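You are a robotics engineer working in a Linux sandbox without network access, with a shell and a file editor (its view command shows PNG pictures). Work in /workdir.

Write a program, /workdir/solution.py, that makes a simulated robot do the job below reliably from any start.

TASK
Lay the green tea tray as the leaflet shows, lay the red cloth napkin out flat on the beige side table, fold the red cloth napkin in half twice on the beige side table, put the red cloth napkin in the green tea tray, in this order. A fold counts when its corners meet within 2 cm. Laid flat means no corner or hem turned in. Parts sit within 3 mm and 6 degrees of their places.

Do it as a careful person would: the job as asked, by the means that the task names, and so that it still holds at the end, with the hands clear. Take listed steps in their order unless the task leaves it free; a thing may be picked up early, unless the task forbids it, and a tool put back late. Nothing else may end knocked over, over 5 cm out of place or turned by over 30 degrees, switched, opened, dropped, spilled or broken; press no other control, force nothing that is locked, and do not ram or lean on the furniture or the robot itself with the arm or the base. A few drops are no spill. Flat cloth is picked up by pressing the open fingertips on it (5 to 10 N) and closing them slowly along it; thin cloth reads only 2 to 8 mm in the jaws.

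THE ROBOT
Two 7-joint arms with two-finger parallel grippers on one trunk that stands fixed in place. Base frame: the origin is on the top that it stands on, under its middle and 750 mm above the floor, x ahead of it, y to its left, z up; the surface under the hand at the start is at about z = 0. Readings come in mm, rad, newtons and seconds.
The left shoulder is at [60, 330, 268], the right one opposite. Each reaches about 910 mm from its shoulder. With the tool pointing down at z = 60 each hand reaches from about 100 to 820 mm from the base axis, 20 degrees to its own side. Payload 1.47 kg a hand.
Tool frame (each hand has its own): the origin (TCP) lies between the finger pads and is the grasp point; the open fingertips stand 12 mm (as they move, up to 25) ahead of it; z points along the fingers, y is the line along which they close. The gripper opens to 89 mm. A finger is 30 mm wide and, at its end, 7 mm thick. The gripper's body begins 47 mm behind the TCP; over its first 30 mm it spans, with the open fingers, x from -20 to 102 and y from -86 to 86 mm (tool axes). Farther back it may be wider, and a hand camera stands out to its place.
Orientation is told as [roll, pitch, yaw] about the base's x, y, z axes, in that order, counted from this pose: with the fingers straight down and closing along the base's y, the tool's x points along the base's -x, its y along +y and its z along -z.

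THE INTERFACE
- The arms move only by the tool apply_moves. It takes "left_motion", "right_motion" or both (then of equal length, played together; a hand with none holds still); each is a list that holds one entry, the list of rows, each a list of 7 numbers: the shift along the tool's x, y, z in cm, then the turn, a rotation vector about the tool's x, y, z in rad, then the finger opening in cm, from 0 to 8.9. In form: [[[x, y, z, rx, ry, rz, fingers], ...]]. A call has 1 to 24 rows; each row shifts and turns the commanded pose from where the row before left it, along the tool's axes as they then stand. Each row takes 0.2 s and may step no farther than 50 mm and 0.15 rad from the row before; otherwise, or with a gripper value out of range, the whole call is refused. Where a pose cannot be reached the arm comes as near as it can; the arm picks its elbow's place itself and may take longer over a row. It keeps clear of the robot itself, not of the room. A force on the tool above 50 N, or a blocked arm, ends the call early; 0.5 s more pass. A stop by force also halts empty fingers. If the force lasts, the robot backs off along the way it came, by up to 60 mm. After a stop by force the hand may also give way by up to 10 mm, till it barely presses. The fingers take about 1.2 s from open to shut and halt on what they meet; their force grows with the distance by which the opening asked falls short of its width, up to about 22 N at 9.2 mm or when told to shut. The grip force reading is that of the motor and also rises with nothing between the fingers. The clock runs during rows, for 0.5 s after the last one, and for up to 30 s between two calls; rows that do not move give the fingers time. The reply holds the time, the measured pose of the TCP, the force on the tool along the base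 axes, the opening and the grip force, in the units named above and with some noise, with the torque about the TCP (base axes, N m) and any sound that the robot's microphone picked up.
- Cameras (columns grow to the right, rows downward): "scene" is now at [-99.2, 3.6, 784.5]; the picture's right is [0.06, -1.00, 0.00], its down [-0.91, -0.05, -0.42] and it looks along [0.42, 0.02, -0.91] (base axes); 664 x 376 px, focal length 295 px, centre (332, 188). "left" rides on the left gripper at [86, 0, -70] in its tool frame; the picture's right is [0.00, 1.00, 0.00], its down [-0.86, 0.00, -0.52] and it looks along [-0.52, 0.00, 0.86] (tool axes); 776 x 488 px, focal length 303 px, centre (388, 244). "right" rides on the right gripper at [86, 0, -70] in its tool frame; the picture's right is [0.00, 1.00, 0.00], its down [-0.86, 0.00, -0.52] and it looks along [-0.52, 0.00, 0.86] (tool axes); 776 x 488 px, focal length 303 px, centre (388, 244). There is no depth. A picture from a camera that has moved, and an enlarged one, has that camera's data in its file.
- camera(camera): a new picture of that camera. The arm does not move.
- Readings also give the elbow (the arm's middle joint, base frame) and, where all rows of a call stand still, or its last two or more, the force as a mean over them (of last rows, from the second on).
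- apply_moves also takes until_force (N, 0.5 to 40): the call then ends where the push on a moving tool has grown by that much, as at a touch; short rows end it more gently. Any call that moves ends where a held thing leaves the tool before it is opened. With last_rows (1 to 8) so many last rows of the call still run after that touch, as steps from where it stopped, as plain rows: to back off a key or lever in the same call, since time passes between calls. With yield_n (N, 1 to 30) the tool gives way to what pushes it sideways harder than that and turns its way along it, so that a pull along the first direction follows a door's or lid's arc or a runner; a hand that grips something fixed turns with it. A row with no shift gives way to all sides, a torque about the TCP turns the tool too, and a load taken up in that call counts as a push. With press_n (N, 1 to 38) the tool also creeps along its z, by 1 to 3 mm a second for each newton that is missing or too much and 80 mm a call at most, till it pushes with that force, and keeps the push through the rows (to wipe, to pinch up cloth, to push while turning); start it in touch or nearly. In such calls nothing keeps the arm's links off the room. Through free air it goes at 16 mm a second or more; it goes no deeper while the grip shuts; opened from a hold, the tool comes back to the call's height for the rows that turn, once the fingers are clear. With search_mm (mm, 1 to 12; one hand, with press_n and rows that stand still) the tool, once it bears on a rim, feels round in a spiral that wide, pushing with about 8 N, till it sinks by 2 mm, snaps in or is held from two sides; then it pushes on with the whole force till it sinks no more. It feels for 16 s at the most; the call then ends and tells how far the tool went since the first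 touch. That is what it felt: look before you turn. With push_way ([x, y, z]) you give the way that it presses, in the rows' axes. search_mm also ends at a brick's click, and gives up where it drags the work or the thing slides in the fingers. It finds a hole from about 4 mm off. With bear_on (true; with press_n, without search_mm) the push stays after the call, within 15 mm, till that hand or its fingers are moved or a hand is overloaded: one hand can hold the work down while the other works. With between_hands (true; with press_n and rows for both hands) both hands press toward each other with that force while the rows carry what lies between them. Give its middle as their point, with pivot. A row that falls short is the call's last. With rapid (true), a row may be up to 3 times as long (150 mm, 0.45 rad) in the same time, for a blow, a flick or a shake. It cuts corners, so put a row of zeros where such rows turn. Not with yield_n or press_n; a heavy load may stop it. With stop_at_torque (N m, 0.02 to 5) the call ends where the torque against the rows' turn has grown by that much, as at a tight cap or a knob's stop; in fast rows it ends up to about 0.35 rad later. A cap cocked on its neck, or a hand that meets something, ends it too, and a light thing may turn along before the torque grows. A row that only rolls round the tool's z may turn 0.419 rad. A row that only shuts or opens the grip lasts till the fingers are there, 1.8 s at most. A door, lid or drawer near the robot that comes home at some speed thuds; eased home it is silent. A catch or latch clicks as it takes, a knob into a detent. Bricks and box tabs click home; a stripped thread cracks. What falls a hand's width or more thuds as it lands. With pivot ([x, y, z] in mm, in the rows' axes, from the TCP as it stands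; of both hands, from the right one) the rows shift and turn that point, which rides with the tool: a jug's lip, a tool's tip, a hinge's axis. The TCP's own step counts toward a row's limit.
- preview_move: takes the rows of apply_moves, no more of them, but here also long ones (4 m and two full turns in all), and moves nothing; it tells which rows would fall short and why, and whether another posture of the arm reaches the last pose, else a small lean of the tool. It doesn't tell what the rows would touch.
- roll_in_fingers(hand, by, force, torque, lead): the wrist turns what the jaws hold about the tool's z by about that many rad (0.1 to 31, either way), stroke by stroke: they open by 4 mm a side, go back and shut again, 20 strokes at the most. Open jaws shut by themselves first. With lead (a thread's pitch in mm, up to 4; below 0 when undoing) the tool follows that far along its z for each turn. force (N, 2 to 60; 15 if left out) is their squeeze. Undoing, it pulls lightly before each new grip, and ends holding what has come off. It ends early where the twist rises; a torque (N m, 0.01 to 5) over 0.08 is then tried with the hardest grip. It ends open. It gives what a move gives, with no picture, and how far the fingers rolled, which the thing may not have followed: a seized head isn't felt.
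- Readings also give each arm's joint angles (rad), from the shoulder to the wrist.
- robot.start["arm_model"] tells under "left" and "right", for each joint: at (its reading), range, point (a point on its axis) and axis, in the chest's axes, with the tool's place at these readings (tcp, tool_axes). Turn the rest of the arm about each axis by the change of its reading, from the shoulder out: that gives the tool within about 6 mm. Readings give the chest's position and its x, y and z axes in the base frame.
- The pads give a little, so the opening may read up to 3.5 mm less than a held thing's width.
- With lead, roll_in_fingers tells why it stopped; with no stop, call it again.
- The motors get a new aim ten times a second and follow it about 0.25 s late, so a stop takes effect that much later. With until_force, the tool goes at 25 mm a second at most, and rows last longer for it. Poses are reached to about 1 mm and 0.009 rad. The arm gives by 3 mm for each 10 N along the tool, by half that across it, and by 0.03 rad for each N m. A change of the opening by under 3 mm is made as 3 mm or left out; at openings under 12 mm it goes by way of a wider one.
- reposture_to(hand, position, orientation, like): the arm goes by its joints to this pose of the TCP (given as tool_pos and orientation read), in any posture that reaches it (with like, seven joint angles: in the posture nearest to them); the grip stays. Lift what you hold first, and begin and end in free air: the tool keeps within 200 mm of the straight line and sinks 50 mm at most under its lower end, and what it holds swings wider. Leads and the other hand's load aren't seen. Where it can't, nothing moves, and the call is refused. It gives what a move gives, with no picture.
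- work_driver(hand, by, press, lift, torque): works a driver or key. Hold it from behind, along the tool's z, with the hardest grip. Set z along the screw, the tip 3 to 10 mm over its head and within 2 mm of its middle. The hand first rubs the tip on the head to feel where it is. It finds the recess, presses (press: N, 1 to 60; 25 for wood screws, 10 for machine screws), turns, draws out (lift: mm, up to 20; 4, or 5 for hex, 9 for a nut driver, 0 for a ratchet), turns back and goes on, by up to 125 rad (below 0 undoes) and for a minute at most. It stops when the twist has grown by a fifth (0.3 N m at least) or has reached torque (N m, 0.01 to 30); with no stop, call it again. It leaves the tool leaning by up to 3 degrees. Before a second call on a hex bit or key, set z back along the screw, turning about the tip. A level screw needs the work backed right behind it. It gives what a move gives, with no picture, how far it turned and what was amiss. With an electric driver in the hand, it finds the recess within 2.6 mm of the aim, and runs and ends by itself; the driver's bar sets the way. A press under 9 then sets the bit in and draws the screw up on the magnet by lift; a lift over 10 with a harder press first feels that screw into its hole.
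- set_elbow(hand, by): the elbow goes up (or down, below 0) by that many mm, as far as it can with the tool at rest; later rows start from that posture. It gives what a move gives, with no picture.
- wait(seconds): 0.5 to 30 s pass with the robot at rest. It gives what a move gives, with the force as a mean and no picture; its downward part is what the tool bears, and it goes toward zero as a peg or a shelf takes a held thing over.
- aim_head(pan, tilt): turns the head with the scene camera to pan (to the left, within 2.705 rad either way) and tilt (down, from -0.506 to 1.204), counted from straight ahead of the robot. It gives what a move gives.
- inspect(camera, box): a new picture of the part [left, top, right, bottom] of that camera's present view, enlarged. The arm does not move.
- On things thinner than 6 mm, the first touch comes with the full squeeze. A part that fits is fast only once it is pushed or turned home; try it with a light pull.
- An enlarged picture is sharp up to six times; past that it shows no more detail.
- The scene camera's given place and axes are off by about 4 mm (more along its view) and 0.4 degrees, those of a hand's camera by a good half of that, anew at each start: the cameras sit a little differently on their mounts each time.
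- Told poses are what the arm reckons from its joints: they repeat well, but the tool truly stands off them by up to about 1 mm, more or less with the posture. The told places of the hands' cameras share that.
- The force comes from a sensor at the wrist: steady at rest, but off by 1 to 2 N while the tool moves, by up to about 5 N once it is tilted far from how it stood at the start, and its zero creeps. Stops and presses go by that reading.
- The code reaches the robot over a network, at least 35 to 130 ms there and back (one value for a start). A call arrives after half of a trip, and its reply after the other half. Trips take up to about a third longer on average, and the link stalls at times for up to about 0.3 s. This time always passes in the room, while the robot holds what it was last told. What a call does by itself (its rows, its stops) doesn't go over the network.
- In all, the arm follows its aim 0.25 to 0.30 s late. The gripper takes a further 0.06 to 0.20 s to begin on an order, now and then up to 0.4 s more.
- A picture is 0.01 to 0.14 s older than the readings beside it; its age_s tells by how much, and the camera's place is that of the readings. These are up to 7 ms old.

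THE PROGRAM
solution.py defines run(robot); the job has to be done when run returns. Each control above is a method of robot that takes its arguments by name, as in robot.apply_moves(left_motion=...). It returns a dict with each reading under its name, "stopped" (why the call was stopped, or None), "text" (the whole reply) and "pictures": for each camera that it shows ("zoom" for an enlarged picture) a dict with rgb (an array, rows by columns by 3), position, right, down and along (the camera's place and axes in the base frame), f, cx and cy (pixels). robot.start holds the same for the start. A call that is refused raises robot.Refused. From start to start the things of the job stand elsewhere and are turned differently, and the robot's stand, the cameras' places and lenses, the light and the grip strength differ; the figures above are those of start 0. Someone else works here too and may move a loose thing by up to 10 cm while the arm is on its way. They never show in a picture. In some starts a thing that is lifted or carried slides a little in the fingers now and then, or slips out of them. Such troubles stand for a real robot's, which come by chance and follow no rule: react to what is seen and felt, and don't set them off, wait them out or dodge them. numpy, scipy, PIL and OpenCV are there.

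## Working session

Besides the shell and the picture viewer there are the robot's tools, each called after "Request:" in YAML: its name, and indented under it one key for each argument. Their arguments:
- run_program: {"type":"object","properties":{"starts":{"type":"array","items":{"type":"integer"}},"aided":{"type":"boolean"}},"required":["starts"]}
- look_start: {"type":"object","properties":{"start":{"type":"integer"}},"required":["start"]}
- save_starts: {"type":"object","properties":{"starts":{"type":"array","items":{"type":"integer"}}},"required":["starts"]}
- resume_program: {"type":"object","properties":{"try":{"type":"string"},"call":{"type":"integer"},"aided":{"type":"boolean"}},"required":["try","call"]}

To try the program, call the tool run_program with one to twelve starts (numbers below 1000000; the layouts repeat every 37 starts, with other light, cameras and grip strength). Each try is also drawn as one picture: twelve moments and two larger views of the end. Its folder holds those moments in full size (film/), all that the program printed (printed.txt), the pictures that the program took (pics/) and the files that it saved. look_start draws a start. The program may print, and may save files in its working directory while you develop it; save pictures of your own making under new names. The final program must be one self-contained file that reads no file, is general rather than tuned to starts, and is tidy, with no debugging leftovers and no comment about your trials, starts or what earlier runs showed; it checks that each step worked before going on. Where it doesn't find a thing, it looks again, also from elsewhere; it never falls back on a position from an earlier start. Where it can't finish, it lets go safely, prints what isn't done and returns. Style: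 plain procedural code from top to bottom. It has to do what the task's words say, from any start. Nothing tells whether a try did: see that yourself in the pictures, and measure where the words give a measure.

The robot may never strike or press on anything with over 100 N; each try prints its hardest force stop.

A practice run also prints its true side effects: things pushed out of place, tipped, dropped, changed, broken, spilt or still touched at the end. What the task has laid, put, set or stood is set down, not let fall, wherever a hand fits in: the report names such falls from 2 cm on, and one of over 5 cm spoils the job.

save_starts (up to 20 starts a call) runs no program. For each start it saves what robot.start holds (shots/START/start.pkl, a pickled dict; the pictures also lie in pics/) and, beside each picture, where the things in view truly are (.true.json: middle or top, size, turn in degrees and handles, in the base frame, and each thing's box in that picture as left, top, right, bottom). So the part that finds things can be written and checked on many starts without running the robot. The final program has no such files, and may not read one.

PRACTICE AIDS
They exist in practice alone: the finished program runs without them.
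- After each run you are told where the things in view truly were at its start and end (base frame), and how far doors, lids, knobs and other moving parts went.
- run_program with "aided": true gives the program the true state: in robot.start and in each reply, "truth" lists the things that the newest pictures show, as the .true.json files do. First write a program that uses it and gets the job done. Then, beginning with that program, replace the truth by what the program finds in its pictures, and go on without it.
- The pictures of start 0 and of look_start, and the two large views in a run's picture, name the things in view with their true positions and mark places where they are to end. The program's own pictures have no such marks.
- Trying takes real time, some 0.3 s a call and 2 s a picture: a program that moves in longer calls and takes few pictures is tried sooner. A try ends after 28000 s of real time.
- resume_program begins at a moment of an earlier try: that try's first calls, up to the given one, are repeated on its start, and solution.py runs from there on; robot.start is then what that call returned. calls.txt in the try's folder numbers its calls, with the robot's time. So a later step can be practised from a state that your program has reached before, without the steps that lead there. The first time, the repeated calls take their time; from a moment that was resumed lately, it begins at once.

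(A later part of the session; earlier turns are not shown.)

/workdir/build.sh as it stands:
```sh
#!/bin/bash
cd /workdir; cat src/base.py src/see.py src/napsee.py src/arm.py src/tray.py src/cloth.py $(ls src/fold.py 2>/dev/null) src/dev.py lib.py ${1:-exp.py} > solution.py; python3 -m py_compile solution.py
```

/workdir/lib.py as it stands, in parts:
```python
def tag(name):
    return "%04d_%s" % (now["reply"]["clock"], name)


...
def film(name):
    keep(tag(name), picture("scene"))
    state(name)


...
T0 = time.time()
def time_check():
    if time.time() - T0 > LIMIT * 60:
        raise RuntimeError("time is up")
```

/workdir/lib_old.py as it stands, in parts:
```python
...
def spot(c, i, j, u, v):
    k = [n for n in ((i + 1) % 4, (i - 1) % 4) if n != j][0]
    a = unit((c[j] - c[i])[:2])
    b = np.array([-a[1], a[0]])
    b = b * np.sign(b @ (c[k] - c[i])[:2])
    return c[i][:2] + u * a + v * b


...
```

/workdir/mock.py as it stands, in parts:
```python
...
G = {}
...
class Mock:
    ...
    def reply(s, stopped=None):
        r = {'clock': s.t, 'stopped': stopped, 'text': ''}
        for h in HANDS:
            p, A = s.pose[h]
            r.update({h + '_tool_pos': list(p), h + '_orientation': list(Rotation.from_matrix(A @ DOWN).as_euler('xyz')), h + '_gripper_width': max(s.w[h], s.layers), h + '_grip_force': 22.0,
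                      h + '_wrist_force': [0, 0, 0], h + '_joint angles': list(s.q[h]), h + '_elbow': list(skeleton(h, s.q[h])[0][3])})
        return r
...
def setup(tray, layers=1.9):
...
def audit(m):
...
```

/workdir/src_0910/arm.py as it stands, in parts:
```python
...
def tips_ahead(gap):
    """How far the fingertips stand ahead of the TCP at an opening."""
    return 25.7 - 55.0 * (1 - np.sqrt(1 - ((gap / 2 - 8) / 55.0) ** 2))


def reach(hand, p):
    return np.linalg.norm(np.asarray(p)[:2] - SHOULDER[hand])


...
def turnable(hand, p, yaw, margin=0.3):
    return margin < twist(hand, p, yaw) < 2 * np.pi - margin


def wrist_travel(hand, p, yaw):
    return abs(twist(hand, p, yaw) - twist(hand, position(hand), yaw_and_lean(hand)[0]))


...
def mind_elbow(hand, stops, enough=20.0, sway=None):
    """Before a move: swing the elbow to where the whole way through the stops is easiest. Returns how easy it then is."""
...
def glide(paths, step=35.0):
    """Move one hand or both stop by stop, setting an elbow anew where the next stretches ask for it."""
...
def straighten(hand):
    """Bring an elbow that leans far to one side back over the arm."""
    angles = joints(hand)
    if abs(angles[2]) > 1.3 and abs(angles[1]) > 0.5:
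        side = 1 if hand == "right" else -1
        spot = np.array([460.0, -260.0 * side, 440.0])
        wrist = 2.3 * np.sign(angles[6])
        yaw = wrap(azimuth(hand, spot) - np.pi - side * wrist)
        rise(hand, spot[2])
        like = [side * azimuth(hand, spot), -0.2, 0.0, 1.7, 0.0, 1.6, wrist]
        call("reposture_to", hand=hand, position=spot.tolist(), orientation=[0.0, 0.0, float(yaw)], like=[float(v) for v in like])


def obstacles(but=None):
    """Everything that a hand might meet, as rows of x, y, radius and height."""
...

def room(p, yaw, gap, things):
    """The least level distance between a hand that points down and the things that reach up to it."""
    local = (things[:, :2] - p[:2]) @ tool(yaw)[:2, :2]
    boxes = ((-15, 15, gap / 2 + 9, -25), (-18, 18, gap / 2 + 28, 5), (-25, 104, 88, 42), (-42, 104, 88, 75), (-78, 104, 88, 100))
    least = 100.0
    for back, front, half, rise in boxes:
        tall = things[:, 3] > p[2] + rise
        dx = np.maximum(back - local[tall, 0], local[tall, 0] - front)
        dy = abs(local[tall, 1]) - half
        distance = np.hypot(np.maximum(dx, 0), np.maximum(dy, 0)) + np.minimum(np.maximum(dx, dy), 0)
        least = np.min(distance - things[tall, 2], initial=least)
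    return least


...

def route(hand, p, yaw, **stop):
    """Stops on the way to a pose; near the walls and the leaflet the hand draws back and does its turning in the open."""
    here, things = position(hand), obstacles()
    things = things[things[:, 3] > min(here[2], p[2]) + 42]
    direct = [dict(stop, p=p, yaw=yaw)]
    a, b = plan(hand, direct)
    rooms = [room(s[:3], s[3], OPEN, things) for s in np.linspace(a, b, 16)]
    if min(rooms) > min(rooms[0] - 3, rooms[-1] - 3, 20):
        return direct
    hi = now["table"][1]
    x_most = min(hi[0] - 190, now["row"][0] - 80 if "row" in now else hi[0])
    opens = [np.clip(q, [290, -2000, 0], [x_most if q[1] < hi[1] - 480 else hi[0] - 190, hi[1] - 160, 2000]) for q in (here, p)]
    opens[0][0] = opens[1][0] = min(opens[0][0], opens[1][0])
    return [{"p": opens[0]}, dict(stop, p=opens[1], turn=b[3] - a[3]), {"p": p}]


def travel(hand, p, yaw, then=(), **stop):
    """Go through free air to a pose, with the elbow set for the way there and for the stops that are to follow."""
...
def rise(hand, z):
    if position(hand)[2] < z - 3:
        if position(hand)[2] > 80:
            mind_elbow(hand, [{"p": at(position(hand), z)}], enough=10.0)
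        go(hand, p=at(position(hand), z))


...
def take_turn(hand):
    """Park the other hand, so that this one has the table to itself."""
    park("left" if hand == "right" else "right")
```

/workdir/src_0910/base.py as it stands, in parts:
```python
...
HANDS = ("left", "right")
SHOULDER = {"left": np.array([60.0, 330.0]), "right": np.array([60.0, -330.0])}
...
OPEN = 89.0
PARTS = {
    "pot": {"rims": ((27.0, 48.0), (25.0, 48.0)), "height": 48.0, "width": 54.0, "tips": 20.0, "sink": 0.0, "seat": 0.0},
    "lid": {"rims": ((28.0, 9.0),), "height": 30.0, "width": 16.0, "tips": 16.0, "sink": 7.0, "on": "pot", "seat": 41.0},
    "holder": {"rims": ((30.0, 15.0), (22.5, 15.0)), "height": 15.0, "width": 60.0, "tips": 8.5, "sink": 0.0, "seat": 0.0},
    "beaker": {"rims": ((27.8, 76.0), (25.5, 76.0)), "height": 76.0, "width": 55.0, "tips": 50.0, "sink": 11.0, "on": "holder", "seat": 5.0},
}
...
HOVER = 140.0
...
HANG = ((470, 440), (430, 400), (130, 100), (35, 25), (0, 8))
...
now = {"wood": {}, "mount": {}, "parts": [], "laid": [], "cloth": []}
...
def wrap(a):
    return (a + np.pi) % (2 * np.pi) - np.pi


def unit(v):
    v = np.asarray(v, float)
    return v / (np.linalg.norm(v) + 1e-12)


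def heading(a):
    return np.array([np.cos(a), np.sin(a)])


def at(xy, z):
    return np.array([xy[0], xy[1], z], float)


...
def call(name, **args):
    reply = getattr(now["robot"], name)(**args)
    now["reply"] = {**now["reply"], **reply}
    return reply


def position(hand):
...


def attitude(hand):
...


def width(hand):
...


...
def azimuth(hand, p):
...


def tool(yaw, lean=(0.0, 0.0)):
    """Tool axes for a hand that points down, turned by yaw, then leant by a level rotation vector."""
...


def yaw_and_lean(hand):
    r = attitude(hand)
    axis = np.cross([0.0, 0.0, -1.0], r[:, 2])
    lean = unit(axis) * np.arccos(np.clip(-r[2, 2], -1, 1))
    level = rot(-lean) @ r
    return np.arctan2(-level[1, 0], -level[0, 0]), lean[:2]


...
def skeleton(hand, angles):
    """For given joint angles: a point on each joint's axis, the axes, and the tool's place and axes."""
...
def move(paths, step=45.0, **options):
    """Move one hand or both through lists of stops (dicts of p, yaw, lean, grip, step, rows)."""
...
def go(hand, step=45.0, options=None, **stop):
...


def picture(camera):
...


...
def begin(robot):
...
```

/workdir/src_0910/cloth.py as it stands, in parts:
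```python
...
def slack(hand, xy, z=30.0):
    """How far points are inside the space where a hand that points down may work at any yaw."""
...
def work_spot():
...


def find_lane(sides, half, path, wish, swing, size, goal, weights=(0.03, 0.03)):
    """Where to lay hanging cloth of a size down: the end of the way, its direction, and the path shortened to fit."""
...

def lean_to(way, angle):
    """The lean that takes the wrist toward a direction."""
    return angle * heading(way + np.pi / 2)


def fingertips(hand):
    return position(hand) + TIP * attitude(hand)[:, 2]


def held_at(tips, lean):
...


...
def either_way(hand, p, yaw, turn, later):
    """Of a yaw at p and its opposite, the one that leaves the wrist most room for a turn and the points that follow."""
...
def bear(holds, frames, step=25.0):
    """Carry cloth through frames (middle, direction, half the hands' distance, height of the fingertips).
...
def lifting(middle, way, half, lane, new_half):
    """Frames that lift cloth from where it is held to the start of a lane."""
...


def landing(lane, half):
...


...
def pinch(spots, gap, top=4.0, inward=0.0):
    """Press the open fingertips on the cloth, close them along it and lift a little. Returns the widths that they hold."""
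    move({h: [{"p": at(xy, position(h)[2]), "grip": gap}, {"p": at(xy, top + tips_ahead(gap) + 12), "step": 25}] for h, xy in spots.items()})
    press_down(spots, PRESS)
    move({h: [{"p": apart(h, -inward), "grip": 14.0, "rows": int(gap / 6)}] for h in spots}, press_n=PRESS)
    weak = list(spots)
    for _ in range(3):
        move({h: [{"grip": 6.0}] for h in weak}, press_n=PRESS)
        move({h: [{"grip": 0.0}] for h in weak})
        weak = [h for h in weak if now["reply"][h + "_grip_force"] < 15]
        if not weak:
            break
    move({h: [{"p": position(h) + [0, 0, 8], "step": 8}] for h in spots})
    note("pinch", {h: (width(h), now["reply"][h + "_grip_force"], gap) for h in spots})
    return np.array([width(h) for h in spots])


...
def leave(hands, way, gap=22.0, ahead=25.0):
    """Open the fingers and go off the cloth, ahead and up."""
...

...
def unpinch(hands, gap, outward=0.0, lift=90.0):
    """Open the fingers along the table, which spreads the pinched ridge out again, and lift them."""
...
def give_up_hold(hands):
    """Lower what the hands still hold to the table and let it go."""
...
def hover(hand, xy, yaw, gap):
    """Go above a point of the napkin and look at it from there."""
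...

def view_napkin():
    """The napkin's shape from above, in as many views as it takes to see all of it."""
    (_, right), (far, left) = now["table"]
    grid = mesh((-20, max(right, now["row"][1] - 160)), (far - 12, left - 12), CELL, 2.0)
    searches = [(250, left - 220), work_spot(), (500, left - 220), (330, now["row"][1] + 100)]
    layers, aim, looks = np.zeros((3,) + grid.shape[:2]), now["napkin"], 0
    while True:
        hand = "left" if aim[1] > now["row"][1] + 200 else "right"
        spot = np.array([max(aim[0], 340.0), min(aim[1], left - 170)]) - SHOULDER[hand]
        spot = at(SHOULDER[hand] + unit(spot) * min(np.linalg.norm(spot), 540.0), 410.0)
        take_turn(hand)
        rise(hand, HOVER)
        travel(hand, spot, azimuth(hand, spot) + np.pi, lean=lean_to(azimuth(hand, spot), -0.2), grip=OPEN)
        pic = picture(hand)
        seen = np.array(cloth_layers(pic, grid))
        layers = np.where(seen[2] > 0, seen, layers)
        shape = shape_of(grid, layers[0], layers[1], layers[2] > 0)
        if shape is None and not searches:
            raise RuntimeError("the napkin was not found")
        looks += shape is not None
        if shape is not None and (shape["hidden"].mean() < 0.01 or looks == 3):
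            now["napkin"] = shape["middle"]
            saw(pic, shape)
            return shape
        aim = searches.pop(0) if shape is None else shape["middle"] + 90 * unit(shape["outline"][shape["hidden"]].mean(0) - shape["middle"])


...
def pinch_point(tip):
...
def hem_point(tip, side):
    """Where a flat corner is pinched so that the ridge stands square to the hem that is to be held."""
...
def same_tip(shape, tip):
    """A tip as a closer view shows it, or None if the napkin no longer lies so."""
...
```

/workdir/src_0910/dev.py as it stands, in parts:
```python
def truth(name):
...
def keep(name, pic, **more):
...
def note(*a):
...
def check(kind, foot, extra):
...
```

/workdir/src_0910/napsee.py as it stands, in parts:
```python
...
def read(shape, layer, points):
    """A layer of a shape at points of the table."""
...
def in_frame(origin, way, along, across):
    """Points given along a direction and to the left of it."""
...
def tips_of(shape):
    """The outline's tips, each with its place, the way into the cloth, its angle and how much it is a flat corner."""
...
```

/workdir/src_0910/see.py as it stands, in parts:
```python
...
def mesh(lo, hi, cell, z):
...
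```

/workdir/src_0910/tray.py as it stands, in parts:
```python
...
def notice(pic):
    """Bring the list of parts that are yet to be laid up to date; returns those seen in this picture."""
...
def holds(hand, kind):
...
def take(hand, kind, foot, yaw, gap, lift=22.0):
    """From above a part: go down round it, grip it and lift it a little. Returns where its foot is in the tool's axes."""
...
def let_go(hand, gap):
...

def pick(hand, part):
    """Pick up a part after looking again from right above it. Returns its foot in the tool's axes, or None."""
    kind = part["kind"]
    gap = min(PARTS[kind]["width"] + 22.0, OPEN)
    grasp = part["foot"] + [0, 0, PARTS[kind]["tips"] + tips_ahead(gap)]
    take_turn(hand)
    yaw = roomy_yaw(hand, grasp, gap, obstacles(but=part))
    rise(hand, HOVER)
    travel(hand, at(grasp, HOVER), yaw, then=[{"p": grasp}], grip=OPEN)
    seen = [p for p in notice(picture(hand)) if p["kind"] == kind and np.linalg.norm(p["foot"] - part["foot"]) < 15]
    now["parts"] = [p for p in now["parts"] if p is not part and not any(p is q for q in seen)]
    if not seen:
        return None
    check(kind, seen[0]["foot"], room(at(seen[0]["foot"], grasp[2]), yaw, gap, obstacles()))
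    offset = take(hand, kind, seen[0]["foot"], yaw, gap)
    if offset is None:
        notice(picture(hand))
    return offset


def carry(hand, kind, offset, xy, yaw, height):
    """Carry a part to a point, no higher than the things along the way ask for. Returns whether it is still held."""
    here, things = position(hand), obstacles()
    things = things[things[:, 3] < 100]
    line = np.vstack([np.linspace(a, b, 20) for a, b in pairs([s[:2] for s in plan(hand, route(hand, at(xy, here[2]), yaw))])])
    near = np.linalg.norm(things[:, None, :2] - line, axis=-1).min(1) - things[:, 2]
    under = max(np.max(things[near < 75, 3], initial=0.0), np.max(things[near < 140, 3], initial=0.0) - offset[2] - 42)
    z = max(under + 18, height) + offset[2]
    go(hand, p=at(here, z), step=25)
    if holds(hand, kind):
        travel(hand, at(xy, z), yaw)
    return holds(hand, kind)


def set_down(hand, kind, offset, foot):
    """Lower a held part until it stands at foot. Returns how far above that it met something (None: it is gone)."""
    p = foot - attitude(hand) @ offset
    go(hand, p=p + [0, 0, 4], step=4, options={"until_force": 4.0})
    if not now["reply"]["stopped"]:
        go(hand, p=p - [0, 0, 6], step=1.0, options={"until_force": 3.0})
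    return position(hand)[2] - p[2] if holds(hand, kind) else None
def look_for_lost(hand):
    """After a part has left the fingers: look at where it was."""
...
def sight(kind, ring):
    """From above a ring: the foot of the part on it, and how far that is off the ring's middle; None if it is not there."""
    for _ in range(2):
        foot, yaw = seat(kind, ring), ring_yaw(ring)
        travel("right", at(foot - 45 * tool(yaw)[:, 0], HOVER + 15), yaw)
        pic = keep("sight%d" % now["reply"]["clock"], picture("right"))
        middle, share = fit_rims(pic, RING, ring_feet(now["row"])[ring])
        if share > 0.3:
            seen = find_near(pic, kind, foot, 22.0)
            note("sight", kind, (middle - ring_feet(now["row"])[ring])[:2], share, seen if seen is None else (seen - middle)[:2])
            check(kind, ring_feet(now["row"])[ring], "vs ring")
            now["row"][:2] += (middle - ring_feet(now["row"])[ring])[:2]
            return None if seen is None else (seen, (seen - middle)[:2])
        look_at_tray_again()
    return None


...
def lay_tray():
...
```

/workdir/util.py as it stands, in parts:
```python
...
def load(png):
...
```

View /workdir/v/a.png

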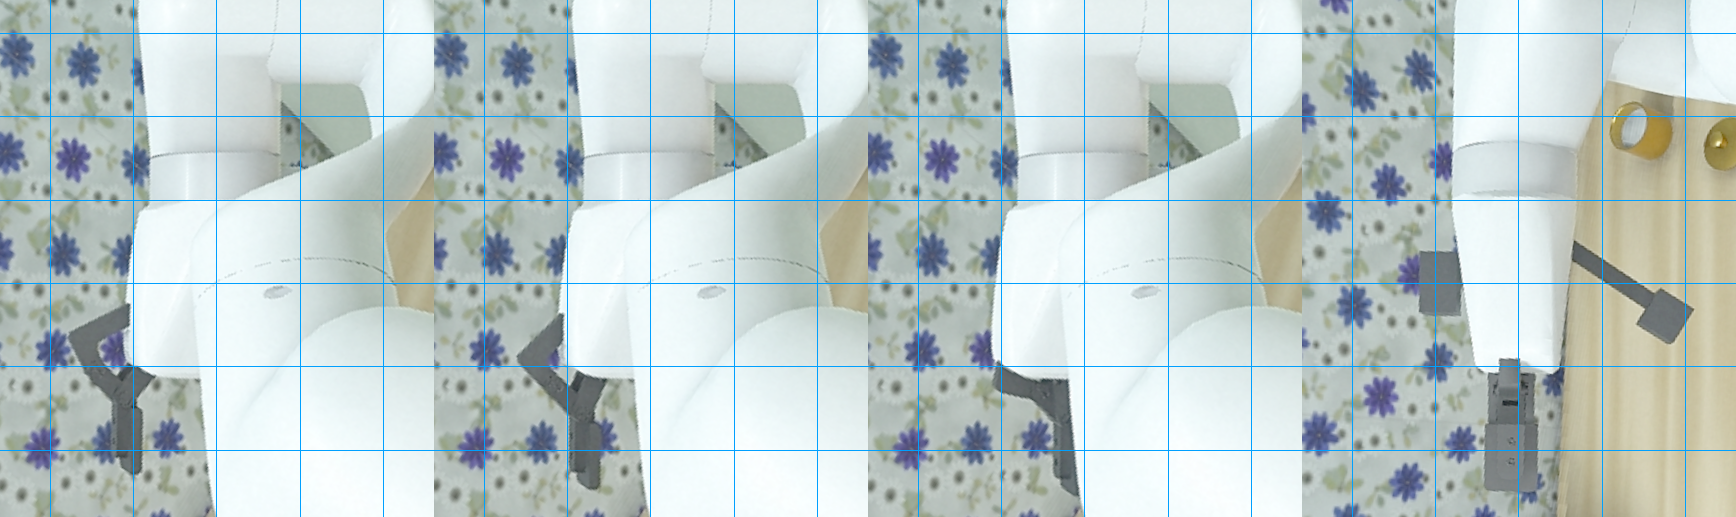

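```bash
cd /workdir
python3 - <<'E'
import re
p='src/arm.py'; s=open(p).read()
s=s.replace("""        rise(hand, spot[2])
        like""","""        go(hand, p=at(position(hand), spot[2]))
        like""")
s=s.replace("""    boxes = ((-15, 15, gap / 2 + 9, -25), (-18, 18, gap / 2 + 28, 5), (-25, 104, 88, 42), (-42, 104, 88, 75), (-78, 104, 88, 100))
""","""    boxes = ((-15, 15, gap / 2 + 9, -25), (-15, 15, gap / 2 + 22, 10), (-14, 14, 89, 35), (-40, 40, 54, 45), (0, 106, 48, 52), (-60, 0, 30, 76))
""")
s=s.replace("""    for _ in range(2):
        mind_elbow(hand, route(hand, p, yaw, **stop) + list(then))
        before = width(hand)
        move({hand: route(hand, p, yaw, **stop)})
        if np.linalg.norm(position(hand) - p) < 6 or ("grip" not in stop and width(hand) < before - 3):
            return
""","""    for _ in range(3):
        mind_elbow(hand, route(hand, p, yaw, **stop) + list(then))
        before = width(hand)
        move({hand: route(hand, p, yaw, **stop)})
        if np.linalg.norm(position(hand) - p) < 6 or ("grip" not in stop and width(hand) < before - 3):
            return
        go(hand, p=position(hand) + at(60 * unit(SHOULDER[hand] + [300, 0] - position(hand)[:2]), 30), step=20)
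""")
open(p,'w').write(s)

p='src/tray.py'; s=open(p).read()
s=s.replace('''def pick(hand, part):
    """Pick up a part after looking again from right above it. Returns its foot in the tool's axes, or None."""
    kind = part["kind"]
    gap = min(PARTS[kind]["width"] + 22.0, OPEN)
    grasp = part["foot"] + [0, 0, PARTS[kind]["tips"] + tips_ahead(gap)]
    take_turn(hand)
    yaw = roomy_yaw(hand, grasp, gap, obstacles(but=part))
    rise(hand, HOVER)
    travel(hand, at(grasp, HOVER), yaw, then=[{"p": grasp}], grip=OPEN)
    seen = [p for p in notice(picture(hand)) if p["kind"] == kind and np.linalg.norm(p["foot"] - part["foot"]) < 15]
    now["parts"] = [p for p in now["parts"] if p is not part and not any(p is q for q in seen)]
    if not seen:
        return None
    check(kind, seen[0]["foot"], room(at(seen[0]["foot"], grasp[2]), yaw, gap, obstacles()))
    offset = take(hand, kind, seen[0]["foot"], yaw, gap)
    if offset is None:
        notice(picture(hand))
    return offset
''','''def pick(hand, part):
    """Pick up a part after looking again from right above it. Returns its foot in the tool's axes, or None.

    Close to a wall the hand leans away from it, and only moves the part into the open.
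    """
    kind, things = part["kind"], obstacles(but=part)
    gap = min(PARTS[kind]["width"] + 22.0, OPEN)
    grasp = part["foot"] + [0, 0, PARTS[kind]["tips"] + tips_ahead(gap)]
    take_turn(hand)
    tilt, yaw = 0.0, roomy_yaw(hand, grasp, gap, things)
    if room(grasp, yaw, gap, things[things[:, 3] > 500]) < 18:
        tilt, yaw = 0.3, roomy_yaw(hand, grasp, gap, things, 0.3)
    rise(hand, HOVER)
    travel(hand, at(grasp, HOVER), yaw, then=[{"p": grasp}], lean=lean_to(yaw, -tilt), grip=OPEN)
    seen = [p for p in notice(picture(hand)) if p["kind"] == kind and np.linalg.norm(p["foot"] - part["foot"]) < 15]
    now["parts"] = [p for p in now["parts"] if p is not part and not any(p is q for q in seen)]
    if not seen:
        return None
    check(kind, seen[0]["foot"], (tilt, room(at(seen[0]["foot"], grasp[2]), yaw, gap, obstacles(), tilt)))
    offset = take(hand, kind, seen[0]["foot"], yaw, gap)
    if offset is None:
        notice(picture(hand))
    elif tilt:
        return move_off_wall(hand, kind, offset, gap)
    return offset


def move_off_wall(hand, kind, offset, gap):
    """Stand a held part down again a little way from the wall, without turning the hand."""
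    foot, yaw, things = at(position(hand) + attitude(hand) @ offset, 0.0), yaw_and_lean(hand)[0], obstacles()
    grasp = position(hand) - [0, 0, 22]

    def merit(shift):
        free = min(room(grasp + k * shift, yaw, gap, things[things[:, 3] < 500], 0.3) for k in (0.5, 1.0))
        alone = (np.linalg.norm(things[:, :2] - (foot + shift)[:2], axis=1) - things[:, 2]).min()
        return min(free, 12) + min(alone, 55) + min(*(now["table"][1] - (foot + shift)[:2]), 110) - 0.05 * np.linalg.norm(shift)

    shift = max((s for s in mesh((-100, -90), (1, 91), 10.0, 0.0).reshape(-1, 3) if turnable(hand, grasp + s, yaw, 0.25)), key=merit)
    go(hand, p=position(hand) + shift, step=20)
    if holds(hand, kind) and set_down(hand, kind, offset, foot + shift) is not None:
        now["parts"].append({"kind": kind, "foot": foot + shift, "score": 1.0})
        return let_go(hand, gap)
    look_for_lost(hand)
''')
open(p,'w').write(s)

p='src/arm.py'; s=open(p).read()
old=s[s.index('def room('):s.index('def route(')]
new='''def room(p, yaw, gap, things, tilt=0.0):
    """The least level distance between a hand, upright or tilted toward its camera, and the things that reach up to it."""
    local = (things[:, :2] - p[:2]) @ tool(yaw)[:2, :2]
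    boxes = ((-15, 15, gap / 2 + 9, -25), (-15, 15, gap / 2 + 22, 10), (-14, 14, 89, 35), (-40, 40, 54, 45), (0, 106, 48, 52), (-60, 0, 30, 76))
    least = 100.0
    for back, front, half, above in boxes:
        tall = things[:, 3] > p[2] + above - tilt * front
        dx = np.maximum(back + tilt * above - local[tall, 0], local[tall, 0] - front - tilt * (above + 30))
        dy = abs(local[tall, 1]) - half
        distance = np.hypot(np.maximum(dx, 0), np.maximum(dy, 0)) + np.minimum(np.maximum(dx, dy), 0)
        least = np.min(distance - things[tall, 2], initial=least)
    return least


def roomy_yaw(hand, p, gap, things, tilt=0.0):
    yaws = [y for y in np.arange(-np.pi, np.pi, 0.1) if turnable(hand, p, y, 0.4)]
    return max(yaws, key=lambda y: min(room(p, y, gap, things, tilt), 25.0) - 1.5 * wrist_travel(hand, p, y))


'''
s=s.replace(old,new)
open(p,'w').write(s)
# lean_to moves to base
p='src/cloth.py'; s=open(p).read()
old=s[s.index('def lean_to('):s.index('def fingertips(')]
s=s.replace(old,''); open(p,'w').write(s)
p='src/base.py'; s=open(p).read()
s=s.replace('def yaw_and_lean(',old+'def yaw_and_lean('); open(p,'w').write(s)
E
cat mock.py | head -80
```

```text
import sys, pickle, glob, os, numpy as np
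os.makedirs('/tmp/mock', exist_ok=True)
src = open('/workdir/solution.py').read()
G = {}
exec(compile(src, 'solution.py', 'exec'), G)
globals().update({k: v for k, v in G.items() if not k.startswith('__')})
import re
if 'ARM' not in G: exec(re.search(r'^ARM = .*$', open('/workdir/src/dev.py').read(), re.M).group(0))
class Mock:
    class Refused(Exception): pass
    def __init__(s, layers=1.9):
        s.q = {h: np.array(ARM[h]['at']) for h in HANDS}; s.w = {h: 89.0 for h in HANDS}; s.t = 0; s.layers = layers; s.log = []
        now.update(arm=ARM, chest=np.array([0, 0, 268.]))
        s.pose = {h: skeleton(h, s.q[h])[2:] for h in HANDS}
        s.start = s.reply()
    def reply(s, stopped=None):
        r = {'clock': s.t, 'stopped': stopped, 'text': ''}
        for h in HANDS:
            p, A = s.pose[h]
            r.update({h + '_tool_pos': list(p), h + '_orientation': list(Rotation.from_matrix(A @ DOWN).as_euler('xyz')), h + '_gripper_width': max(s.w[h], s.layers), h + '_grip_force': 22.0,
                      h + '_wrist_force': [0, 0, 0], h + '_joint angles': list(s.q[h]), h + '_elbow': list(skeleton(h, s.q[h])[0][3])})
        return r
    def apply_moves(s, left_motion=None, right_motion=None, until_force=None, press_n=None):
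        ms = {h: m[0] for h, m in (('left', left_motion), ('right', right_motion)) if m}
        for k in range(len(next(iter(ms.values())))):
            for h, rows in ms.items():
                row = np.array(rows[k]); p, A = s.pose[h]
                assert np.linalg.norm(row[:3]) <= 5.001 and np.linalg.norm(row[3:6]) <= 0.1501 and 0 <= row[6] <= 8.9001, row
                p, A = p + A @ row[:3] * 10, A @ rot(row[3:6]); p[2] = max(p[2], 25.0)
                for _ in range(3): s.q[h] = follow(h, s.q[h], p, A)
                s.pose[h] = p, A; s.w[h] = row[6] * 10
            s.t += 0.2; s.log.append({h: (s.q[h].copy(), s.pose[h][0].copy(), s.w[h]) for h in HANDS})
            if until_force == 2.5 and k == 1: break
        s.t += 0.5
        return s.reply()
    def reposture_to(s, hand, position, orientation, like=None):
        s.q[hand] = np.array(like); s.pose[hand] = np.array(position), Rotation.from_euler('xyz', orientation).as_matrix() @ DOWN; s.t += 1.3
        return s.reply()
def setup(tray, layers=1.9):
    m = Mock(layers)
    now.update(robot=m, reply=m.start, grip={h: OPEN for h in HANDS}, parts=[], cloth=[], folds=[])
    now['table'] = np.array([tray[0] - 415.0, tray[1] - 260]), np.array([tray[0] + 362.0, tray[1] + 915])
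    now['row'] = np.array([tray[0] + 107.5, tray[1], 0.0])
    now['laid'] = []
    now['laid'] = [{'kind': k, 'ring': r, 'foot': seat(k, r), 'off': np.zeros(2)} for k, r in SETTING]
    for h, p in (('right', [330, -470, 320.]), ('left', [400, 200, 400.])):
        go(h, p=at(position(h), 300.)); travel(h, np.array(p), azimuth(h, p) + np.pi)
    m.log.clear(); m.t = 0
    return m
for n in ('keep', 'film', 'leaves', 'saw', 'note'): G[n] = lambda *a, **k: None
G['picture'] = lambda c: None
def use(shape):
    def hover(hand, xy, yaw, gap):
        rise(hand, 110.0); travel(hand, at(xy, 120.0), yaw, then=[{'p': at(xy, 27.0)}], grip=gap); return shape
    G['hover'] = hover
def load_shape(f):
    sh = pickle.load(open(f, 'rb'))['shape']; return {**sh, 'patch': sh['patch'].astype('f'), 'stripes': sh['stripes'].astype('f')}
exec(re.search(r'def balls.*?(?=def lean_to)', open('/workdir/kin2.py').read(), re.S).group(0))
def audit(m):
    gap = wall = lim = 1e9
    for s in m.log[::2]:
        a, b = balls('left', s['left'][0], s['left'][2]), balls('right', s['right'][0], s['right'][2])
        gap = min(gap, (np.linalg.norm(a[:, None, :3] - b[None, :, :3], axis=-1) - a[:, None, 3] - b[None, :, 3]).min())
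        pts, piv, _, _ = skeleton('left', s['left'][0]); wall = min(wall, now['table'][1][1] - (pts[3][1] + 78 * piv[3][1] + 48))
        for h in HANDS:
            r = np.array(ARM[h]['range']); lim = min(lim, (s[h][0] - r[:, 0]).min(), (r[:, 1] - s[h][0]).min())
    return f'arms {gap:.0f} wall {wall:.0f} joint {lim:.2f} t {m.t:.0f}'
os.chdir('/tmp/mock')
```

```bash
cd /workdir; ./build.sh; cat > t18.py <<'E'
exec(open('/workdir/mock.py').read())
import json
for n in range(37):
    T={}
    for f in glob.glob(f'/workdir/shots/{n}/**/*.true.json',recursive=True):
        for t in json.load(open(f))['things']:
            c=t.get('centre') or t.get('top')
            if c: T[(t['name'],tuple(np.round(c[:2])))]=c
    tx,ty=[t for (k,_),t in T.items() if k.endswith('tray')][0][:2]
    parts=[{'kind':k.split()[-1],'foot':at(t,0.0)} for (k,_),t in T.items() if k.split()[-1] in PARTS]
    for part in parts:
        if tx+365-part['foot'][0]>100: continue
        m=setup((tx,ty)); now['laid']=[]; now['parts']=list(parts)
        G['notice']=lambda pic:[part]; G['check']=lambda k,f,e: out.append(e); out=[]
        m.layers=PARTS[part['kind']]['width']
        G['set_down']=lambda *a:0.0
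        r=pick('left',part)
        wall=1e9
        for s in m.log:
            _,_,p,A=skeleton('left',s['left'][0])
            pts=[(x,y,z) for x,ys,zs in ((8,88,(-45,-80)),(-8,88,(-45,-80)),(-58,28,(-80,-118)),(105,46,(-62,-98)),(-36,50,(-50,-150)),(-15,54,(20,)),(15,54,(20,))) for y in (-ys,ys) for z in zs]
            wall=min(wall,tx+365-(p+np.array(pts)@A.T)[:,0].max())
        print(n,part['kind'],int(tx+365-part['foot'][0]),np.round(out[0],1),'yaw',round(yaw_and_lean('left')[0],2),'wall',int(wall),(now['parts'][-1]['foot']-part['foot'])[:2] if r is None else '',audit(m))
E
python3 t18.py
```

```text
0 beaker 56 [ 0.3 10.2] yaw -0.24 wall 18 [-5.99998756e+01 -2.50307983e-05] arms 507 wall 109 joint 0.53 t 13
2 beaker 74 [ 0.3 26.2] yaw 0.36 wall 34 [-39.99999986  59.99999963] arms 490 wall 24 joint 0.72 t 14
2 beaker 87 [ 0.  18.5] yaw -0.64 wall 23  arms 514 wall 24 joint 0.59 t 11
3 pot 76 [0.3 6.5] yaw -0.54 wall 30 [-30.00000015 -10.00000024] arms 514 wall 13 joint 0.74 t 15
4 beaker 71 [ 0.3 22.9] yaw -0.34 wall 31 [-39.99988121   9.99995506] arms 507 wall 123 joint 0.48 t 13
5 holder 92 [ 0.  23.5] yaw -0.64 wall 28  arms 508 wall 146 joint 0.84 t 10
5 beaker 97 [ 0. 28.] yaw -0.64 wall 33  arms 507 wall 182 joint 0.55 t 10
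6 lid 95 [ 0.  26.6] yaw -0.64 wall 31  arms 508 wall 144 joint 0.47 t 10
9 lid 70 [ 0.3 22. ] yaw 0.36 wall 30 [-49.99990447 -19.99997072] arms 511 wall 130 joint 0.65 t 12
10 beaker 99 [ 0.  25.1] yaw 0.76 wall 32  arms 511 wall 24 joint 0.84 t 10
10 pot 81 [ 0.3 27.1] yaw 0.56 wall 35 [-2.99999999e+01 -1.60067032e-07] arms 522 wall 22 joint 0.65 t 13
18 beaker 65 [ 0.3 18.7] yaw 0.26 wall 27 [-49.99999989 -60.00000041] arms 495 wall 35 joint 0.64 t 14
20 lid 78 [ 0.3 28. ] yaw -0.44 wall 36 [-3.99998856e+01 -5.26563318e-05] arms 507 wall 175 joint 0.54 t 13
21 beaker 74 [ 0.3 26.5] yaw -0.34 wall 34 [-3.99998812e+01 -4.49429771e-05] arms 506 wall 120 joint 0.54 t 13
22 beaker 88 [ 0.  19.7] yaw 0.66 wall 24  arms 513 wall 52 joint 0.44 t 9
22 beaker 77 [ 0.3 26.6] yaw 0.46 wall 34 [-39.99994269  -9.99990965] arms 502 wall 90 joint 0.84 t 12
25 beaker 62 [ 0.3 12. ] yaw -0.44 wall 20 [-49.99989064 -50.00006335] arms 507 wall 142 joint 0.32 t 13
27 beaker 53 [0.3 9.1] yaw -0.14 wall 17 [-59.99987411 -40.00000441] arms 508 wall 148 joint 0.46 t 14
28 beaker 71 [ 0.3 22.6] yaw 0.36 wall 31 [-49.99992402 -59.99991854] arms 511 wall 84 joint 0.65 t 12
28 lid 90 [ 0.  13.1] yaw -0.44 wall 25  arms 507 wall 31 joint 0.31 t 10
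29 beaker 78 [ 0.3 27.7] yaw 0.46 wall 35 [-3.99999998e+01 -3.21204794e-07] arms 487 wall 24 joint 0.84 t 13
30 beaker 92 [ 0.  18.6] yaw -0.74 wall 26  arms 512 wall 26 joint 0.57 t 11
30 pot 82 [0.3 4.4] yaw 0.96 wall 13 [-29.99999993 -50.00000005] arms 467 wall 25 joint 0.84 t 13
33 lid 79 [ 0.3 25. ] yaw 0.56 wall 33 [-39.9999999   29.99999984] arms 519 wall 23 joint 0.75 t 13
34 pot 100 [ 0.  26.9] yaw -0.74 wall 34  arms 508 wall 151 joint 0.84 t 10
36 holder 50 [0.3 3.4] yaw 0.26 wall 12 [-69.99989281  -9.99998648] arms 508 wall 89 joint 0.62 t 12
```

```bash
cd /workdir; python3 - <<'E'
p='src/tray.py'; s=open(p).read()
s=s.replace('''    if room(grasp, yaw, gap, things[things[:, 3] > 500]) < 18:
        tilt, yaw = 0.3, roomy_yaw(hand, grasp, gap, things, 0.3)
''','''    if room(grasp, yaw, gap, things[things[:, 3] > 500]) < 18:
        tilt, yaw = max((tilt, yaw), (0.3, roomy_yaw(hand, grasp, gap, things, 0.3)), key=lambda c: room(grasp, c[1], gap, things, c[0]) + 10 * c[0])
''')
open(p,'w').write(s)
p='src/cloth.py'; s=open(p).read()
s=s.replace('''def view_napkin():''','''def draw_in(xy):
    """Press on the napkin where it lies too close to a shoulder or a wall, and slide it toward the open."""
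    hand = min(HANDS, key=lambda h: reach(h, xy))
    shift = work_spot() + [0, 110] - xy
    way = np.arctan2(*shift[::-1]) if reach(hand, xy) > 260 else azimuth(hand, xy)
    lean = lean_to(way, 0.4)
    take_turn(hand)
    rise(hand, HOVER)
    travel(hand, at(xy + 90 * heading(way), 130.0), way + np.pi, grip=14.0)
    glide({hand: [held_at(at(xy, z), lean) for z in (90.0, 45.0)]})
    down = {"push_way": (attitude(hand).T @ [0, 0, -1]).tolist()}
    go(hand, p=position(hand) - [0, 0, 45], step=4, options={"until_force": 2.5})
    go(hand, p=position(hand) + at(120 * unit(heading(way) + unit(shift)), 0.0), step=12, options={"press_n": 4.0, **down})
    go(hand, p=position(hand) + [0, 0, 90])
    now["napkin"] = now["napkin"] + 110 * unit(heading(way) + unit(shift))


def shake(hand, swing):
    """Shake hanging cloth loose."""
    row = attitude(hand).T @ at(swing, -7.0)
    call("apply_moves", **{hand + "_motion": [[[*(k * row).tolist(), 0.0, 0.0, 0.0, 0.0] for k in (1, -1) * 4 + (0,) * 4]]}, rapid=True)


def view_napkin():''')
open(p,'w').write(s)
E
cat > exp.py <<'E'
LIMIT = 28


def hung(name, hand):
    keep(tag(name), picture("scene"))
    t = truth("napkin")
    if t:
        note("  ==", name, ((np.array(t[0]["own_corners"]) - position(hand)) @ attitude(hand)).astype(int).tolist())


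def try_hang(shape, last, mode, rng, first):
    c = np.array(truth("napkin")[0]["own_corners"])
    tips = tips_of(shape)
    for t in tips:
        d = np.linalg.norm(c[:, :2] - t["p"], axis=1) + c[:, 2] * 0.3
        t["own"] = int(d.argmin()) if d.min() < 18 else None
    if first:
        tips = [t for t in tips if t["own"] == 1] or tips
    else:
        tips = [t for t in tips if max(slack(h, pinch_point(t)) for h in HANDS) > 0]
    tip = max(tips, key=lambda t: (t["own"] is not None) + t["square"] - 0.7 * (t["own"] == last))
    side = int(rng.choice([-1, 1]))
    clean = tip["square"] > 0.55 and not first
    point = lambda t: hem_point(t, side) if clean else in_frame(t["p"], t["way"] - side * np.pi / 4, 12.0, side * 27.0)
    p = point(tip)
    if first == 2 and (slack("left", p) < 0 or rng.random() < 0.3):
        note("DRAW", tip["p"], slack("left", p))
        draw_in(tip["p"] + 22 * heading(tip["way"]))
        return "drawn"
    hand = "left" if slack("left", p) > min(slack("right", p), 0) else "right"
    lane = find_lane({hand: 0}, 0.0, HANG, -np.pi / 2 if hand == "left" else np.pi / 2, 1.5, (420, 120), work_spot())
    end, way, path = lane
    ridge = tip["way"] - side * np.pi / 4
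    turn = wrap(way + np.pi - tip["way"] - side * np.radians(mode))
    yaw = either_way(hand, p, ridge, turn, [end - path[0][0] * heading(way), end])
    gap = 44.0 if clean else 34.0
    take_turn(hand)
    closer = hover(hand, p, yaw, gap)
    own = tip["own"]
    tip = same_tip(closer, tip) or tip
    p, holds = point(tip), {hand: (0, yaw + turn - way, 0.0)}
    note("HANG", hand, "own", own, "side", side, "mode", mode, "clean", clean, "ridge in tool", round(np.cos(ridge - yaw)), "way", way)
    if pinch({hand: p}, gap, 8.0 if clean else 22.0)[0] < 1.2 and pinch({hand: p + 5 * heading(tip["way"])}, gap + 8, 22.0)[0] < 1.2:
        leave([hand], way, 40.0, 0.0)
        return own
    if not bear(holds, lifting(p, way - turn, 0.0, lane, 0.0), 45.0):
        give_up_hold([hand])
        return own
    hung("hung", hand)
    if first or rng.random() < 0.4:
        shake(hand, 7.0 * heading(way + np.pi / 2))
        hung("shaken", hand)
    bear(holds, landing(lane, 0.0), 32.0)
    film("landed")
    if abs(mode) < 60:
        unpinch([hand], gap)
    else:
        leave([hand], way, 30.0, 25.0)
    now["napkin"] = end - 190 * heading(way)
    return own


def run(robot):
    begin(robot)
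    rng = np.random.default_rng(int(abs(position("left")[0] * 10)))
    try:
        lay_tray()
        note("TRAY DONE", round((time.time() - T0) / 60, 1))
        now["napkin"] = np.mean(now["cloth"], 0) if now["cloth"] else work_spot()
        now["cloth"], now["folds"] = [], []
        shape, last = view_napkin(), None
        last = try_hang(shape, None, int(rng.choice([0, 90, -90, 180])), rng, 2)
        if last == "drawn":
            last = try_hang(view_napkin(), None, int(rng.choice([0, 90, -90, 180])), rng, 1)
        for mode in rng.permutation([90, -90, 135, -135, 180, 45]):
            shape = view_napkin()
            time_check()
            last = try_hang(shape, last, int(mode), rng, 0)
        view_napkin()
    except Exception as e:
        import traceback
        print("FAILED", traceback.format_exc() if not isinstance(e, RuntimeError) else e)
    note("END", round((time.time() - T0) / 60, 1))
E
./build.sh; cat > t19.py <<'E'
exec(open('/workdir/mock.py').read())
Mock.apply_moves0=Mock.apply_moves
def am(s,push_way=None,rapid=False,**k):
    if rapid: return s.reply()
    return s.apply_moves0(**k)
Mock.apply_moves=am
for tray,xy in (((322,-234),(243,342)),((322,-234),(206,353)),((322,-184),(232,418)),((372,-434),(300,220))):
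    m=setup(tray); now['napkin']=np.array(xy)+[0,100.]
    draw_in(np.array(xy,float)); print(position('left'),audit(m), [np.round(min(s['left'][0][3] for s in m.log),2),np.round(max(s['left'][0][3] for s in m.log),2)])
E
python3 t19.py
```

```text
[371.64865576 329.86633783 149.60627174] arms 498 wall 218 joint 0.30 t 8 [np.float64(2.06), np.float64(2.86)]
[335.00226482 347.00703656 149.60626488] arms 484 wall 222 joint 0.19 t 8 [np.float64(2.07), np.float64(2.97)]
[359.89572127 412.15482285 149.60626848] arms 484 wall 256 joint 0.34 t 9 [np.float64(2.05), np.float64(2.82)]
[402.09958365 140.58921271 149.60546386] arms 431 wall 35 joint 0.56 t 8 [np.float64(2.03), np.float64(2.6)]
```

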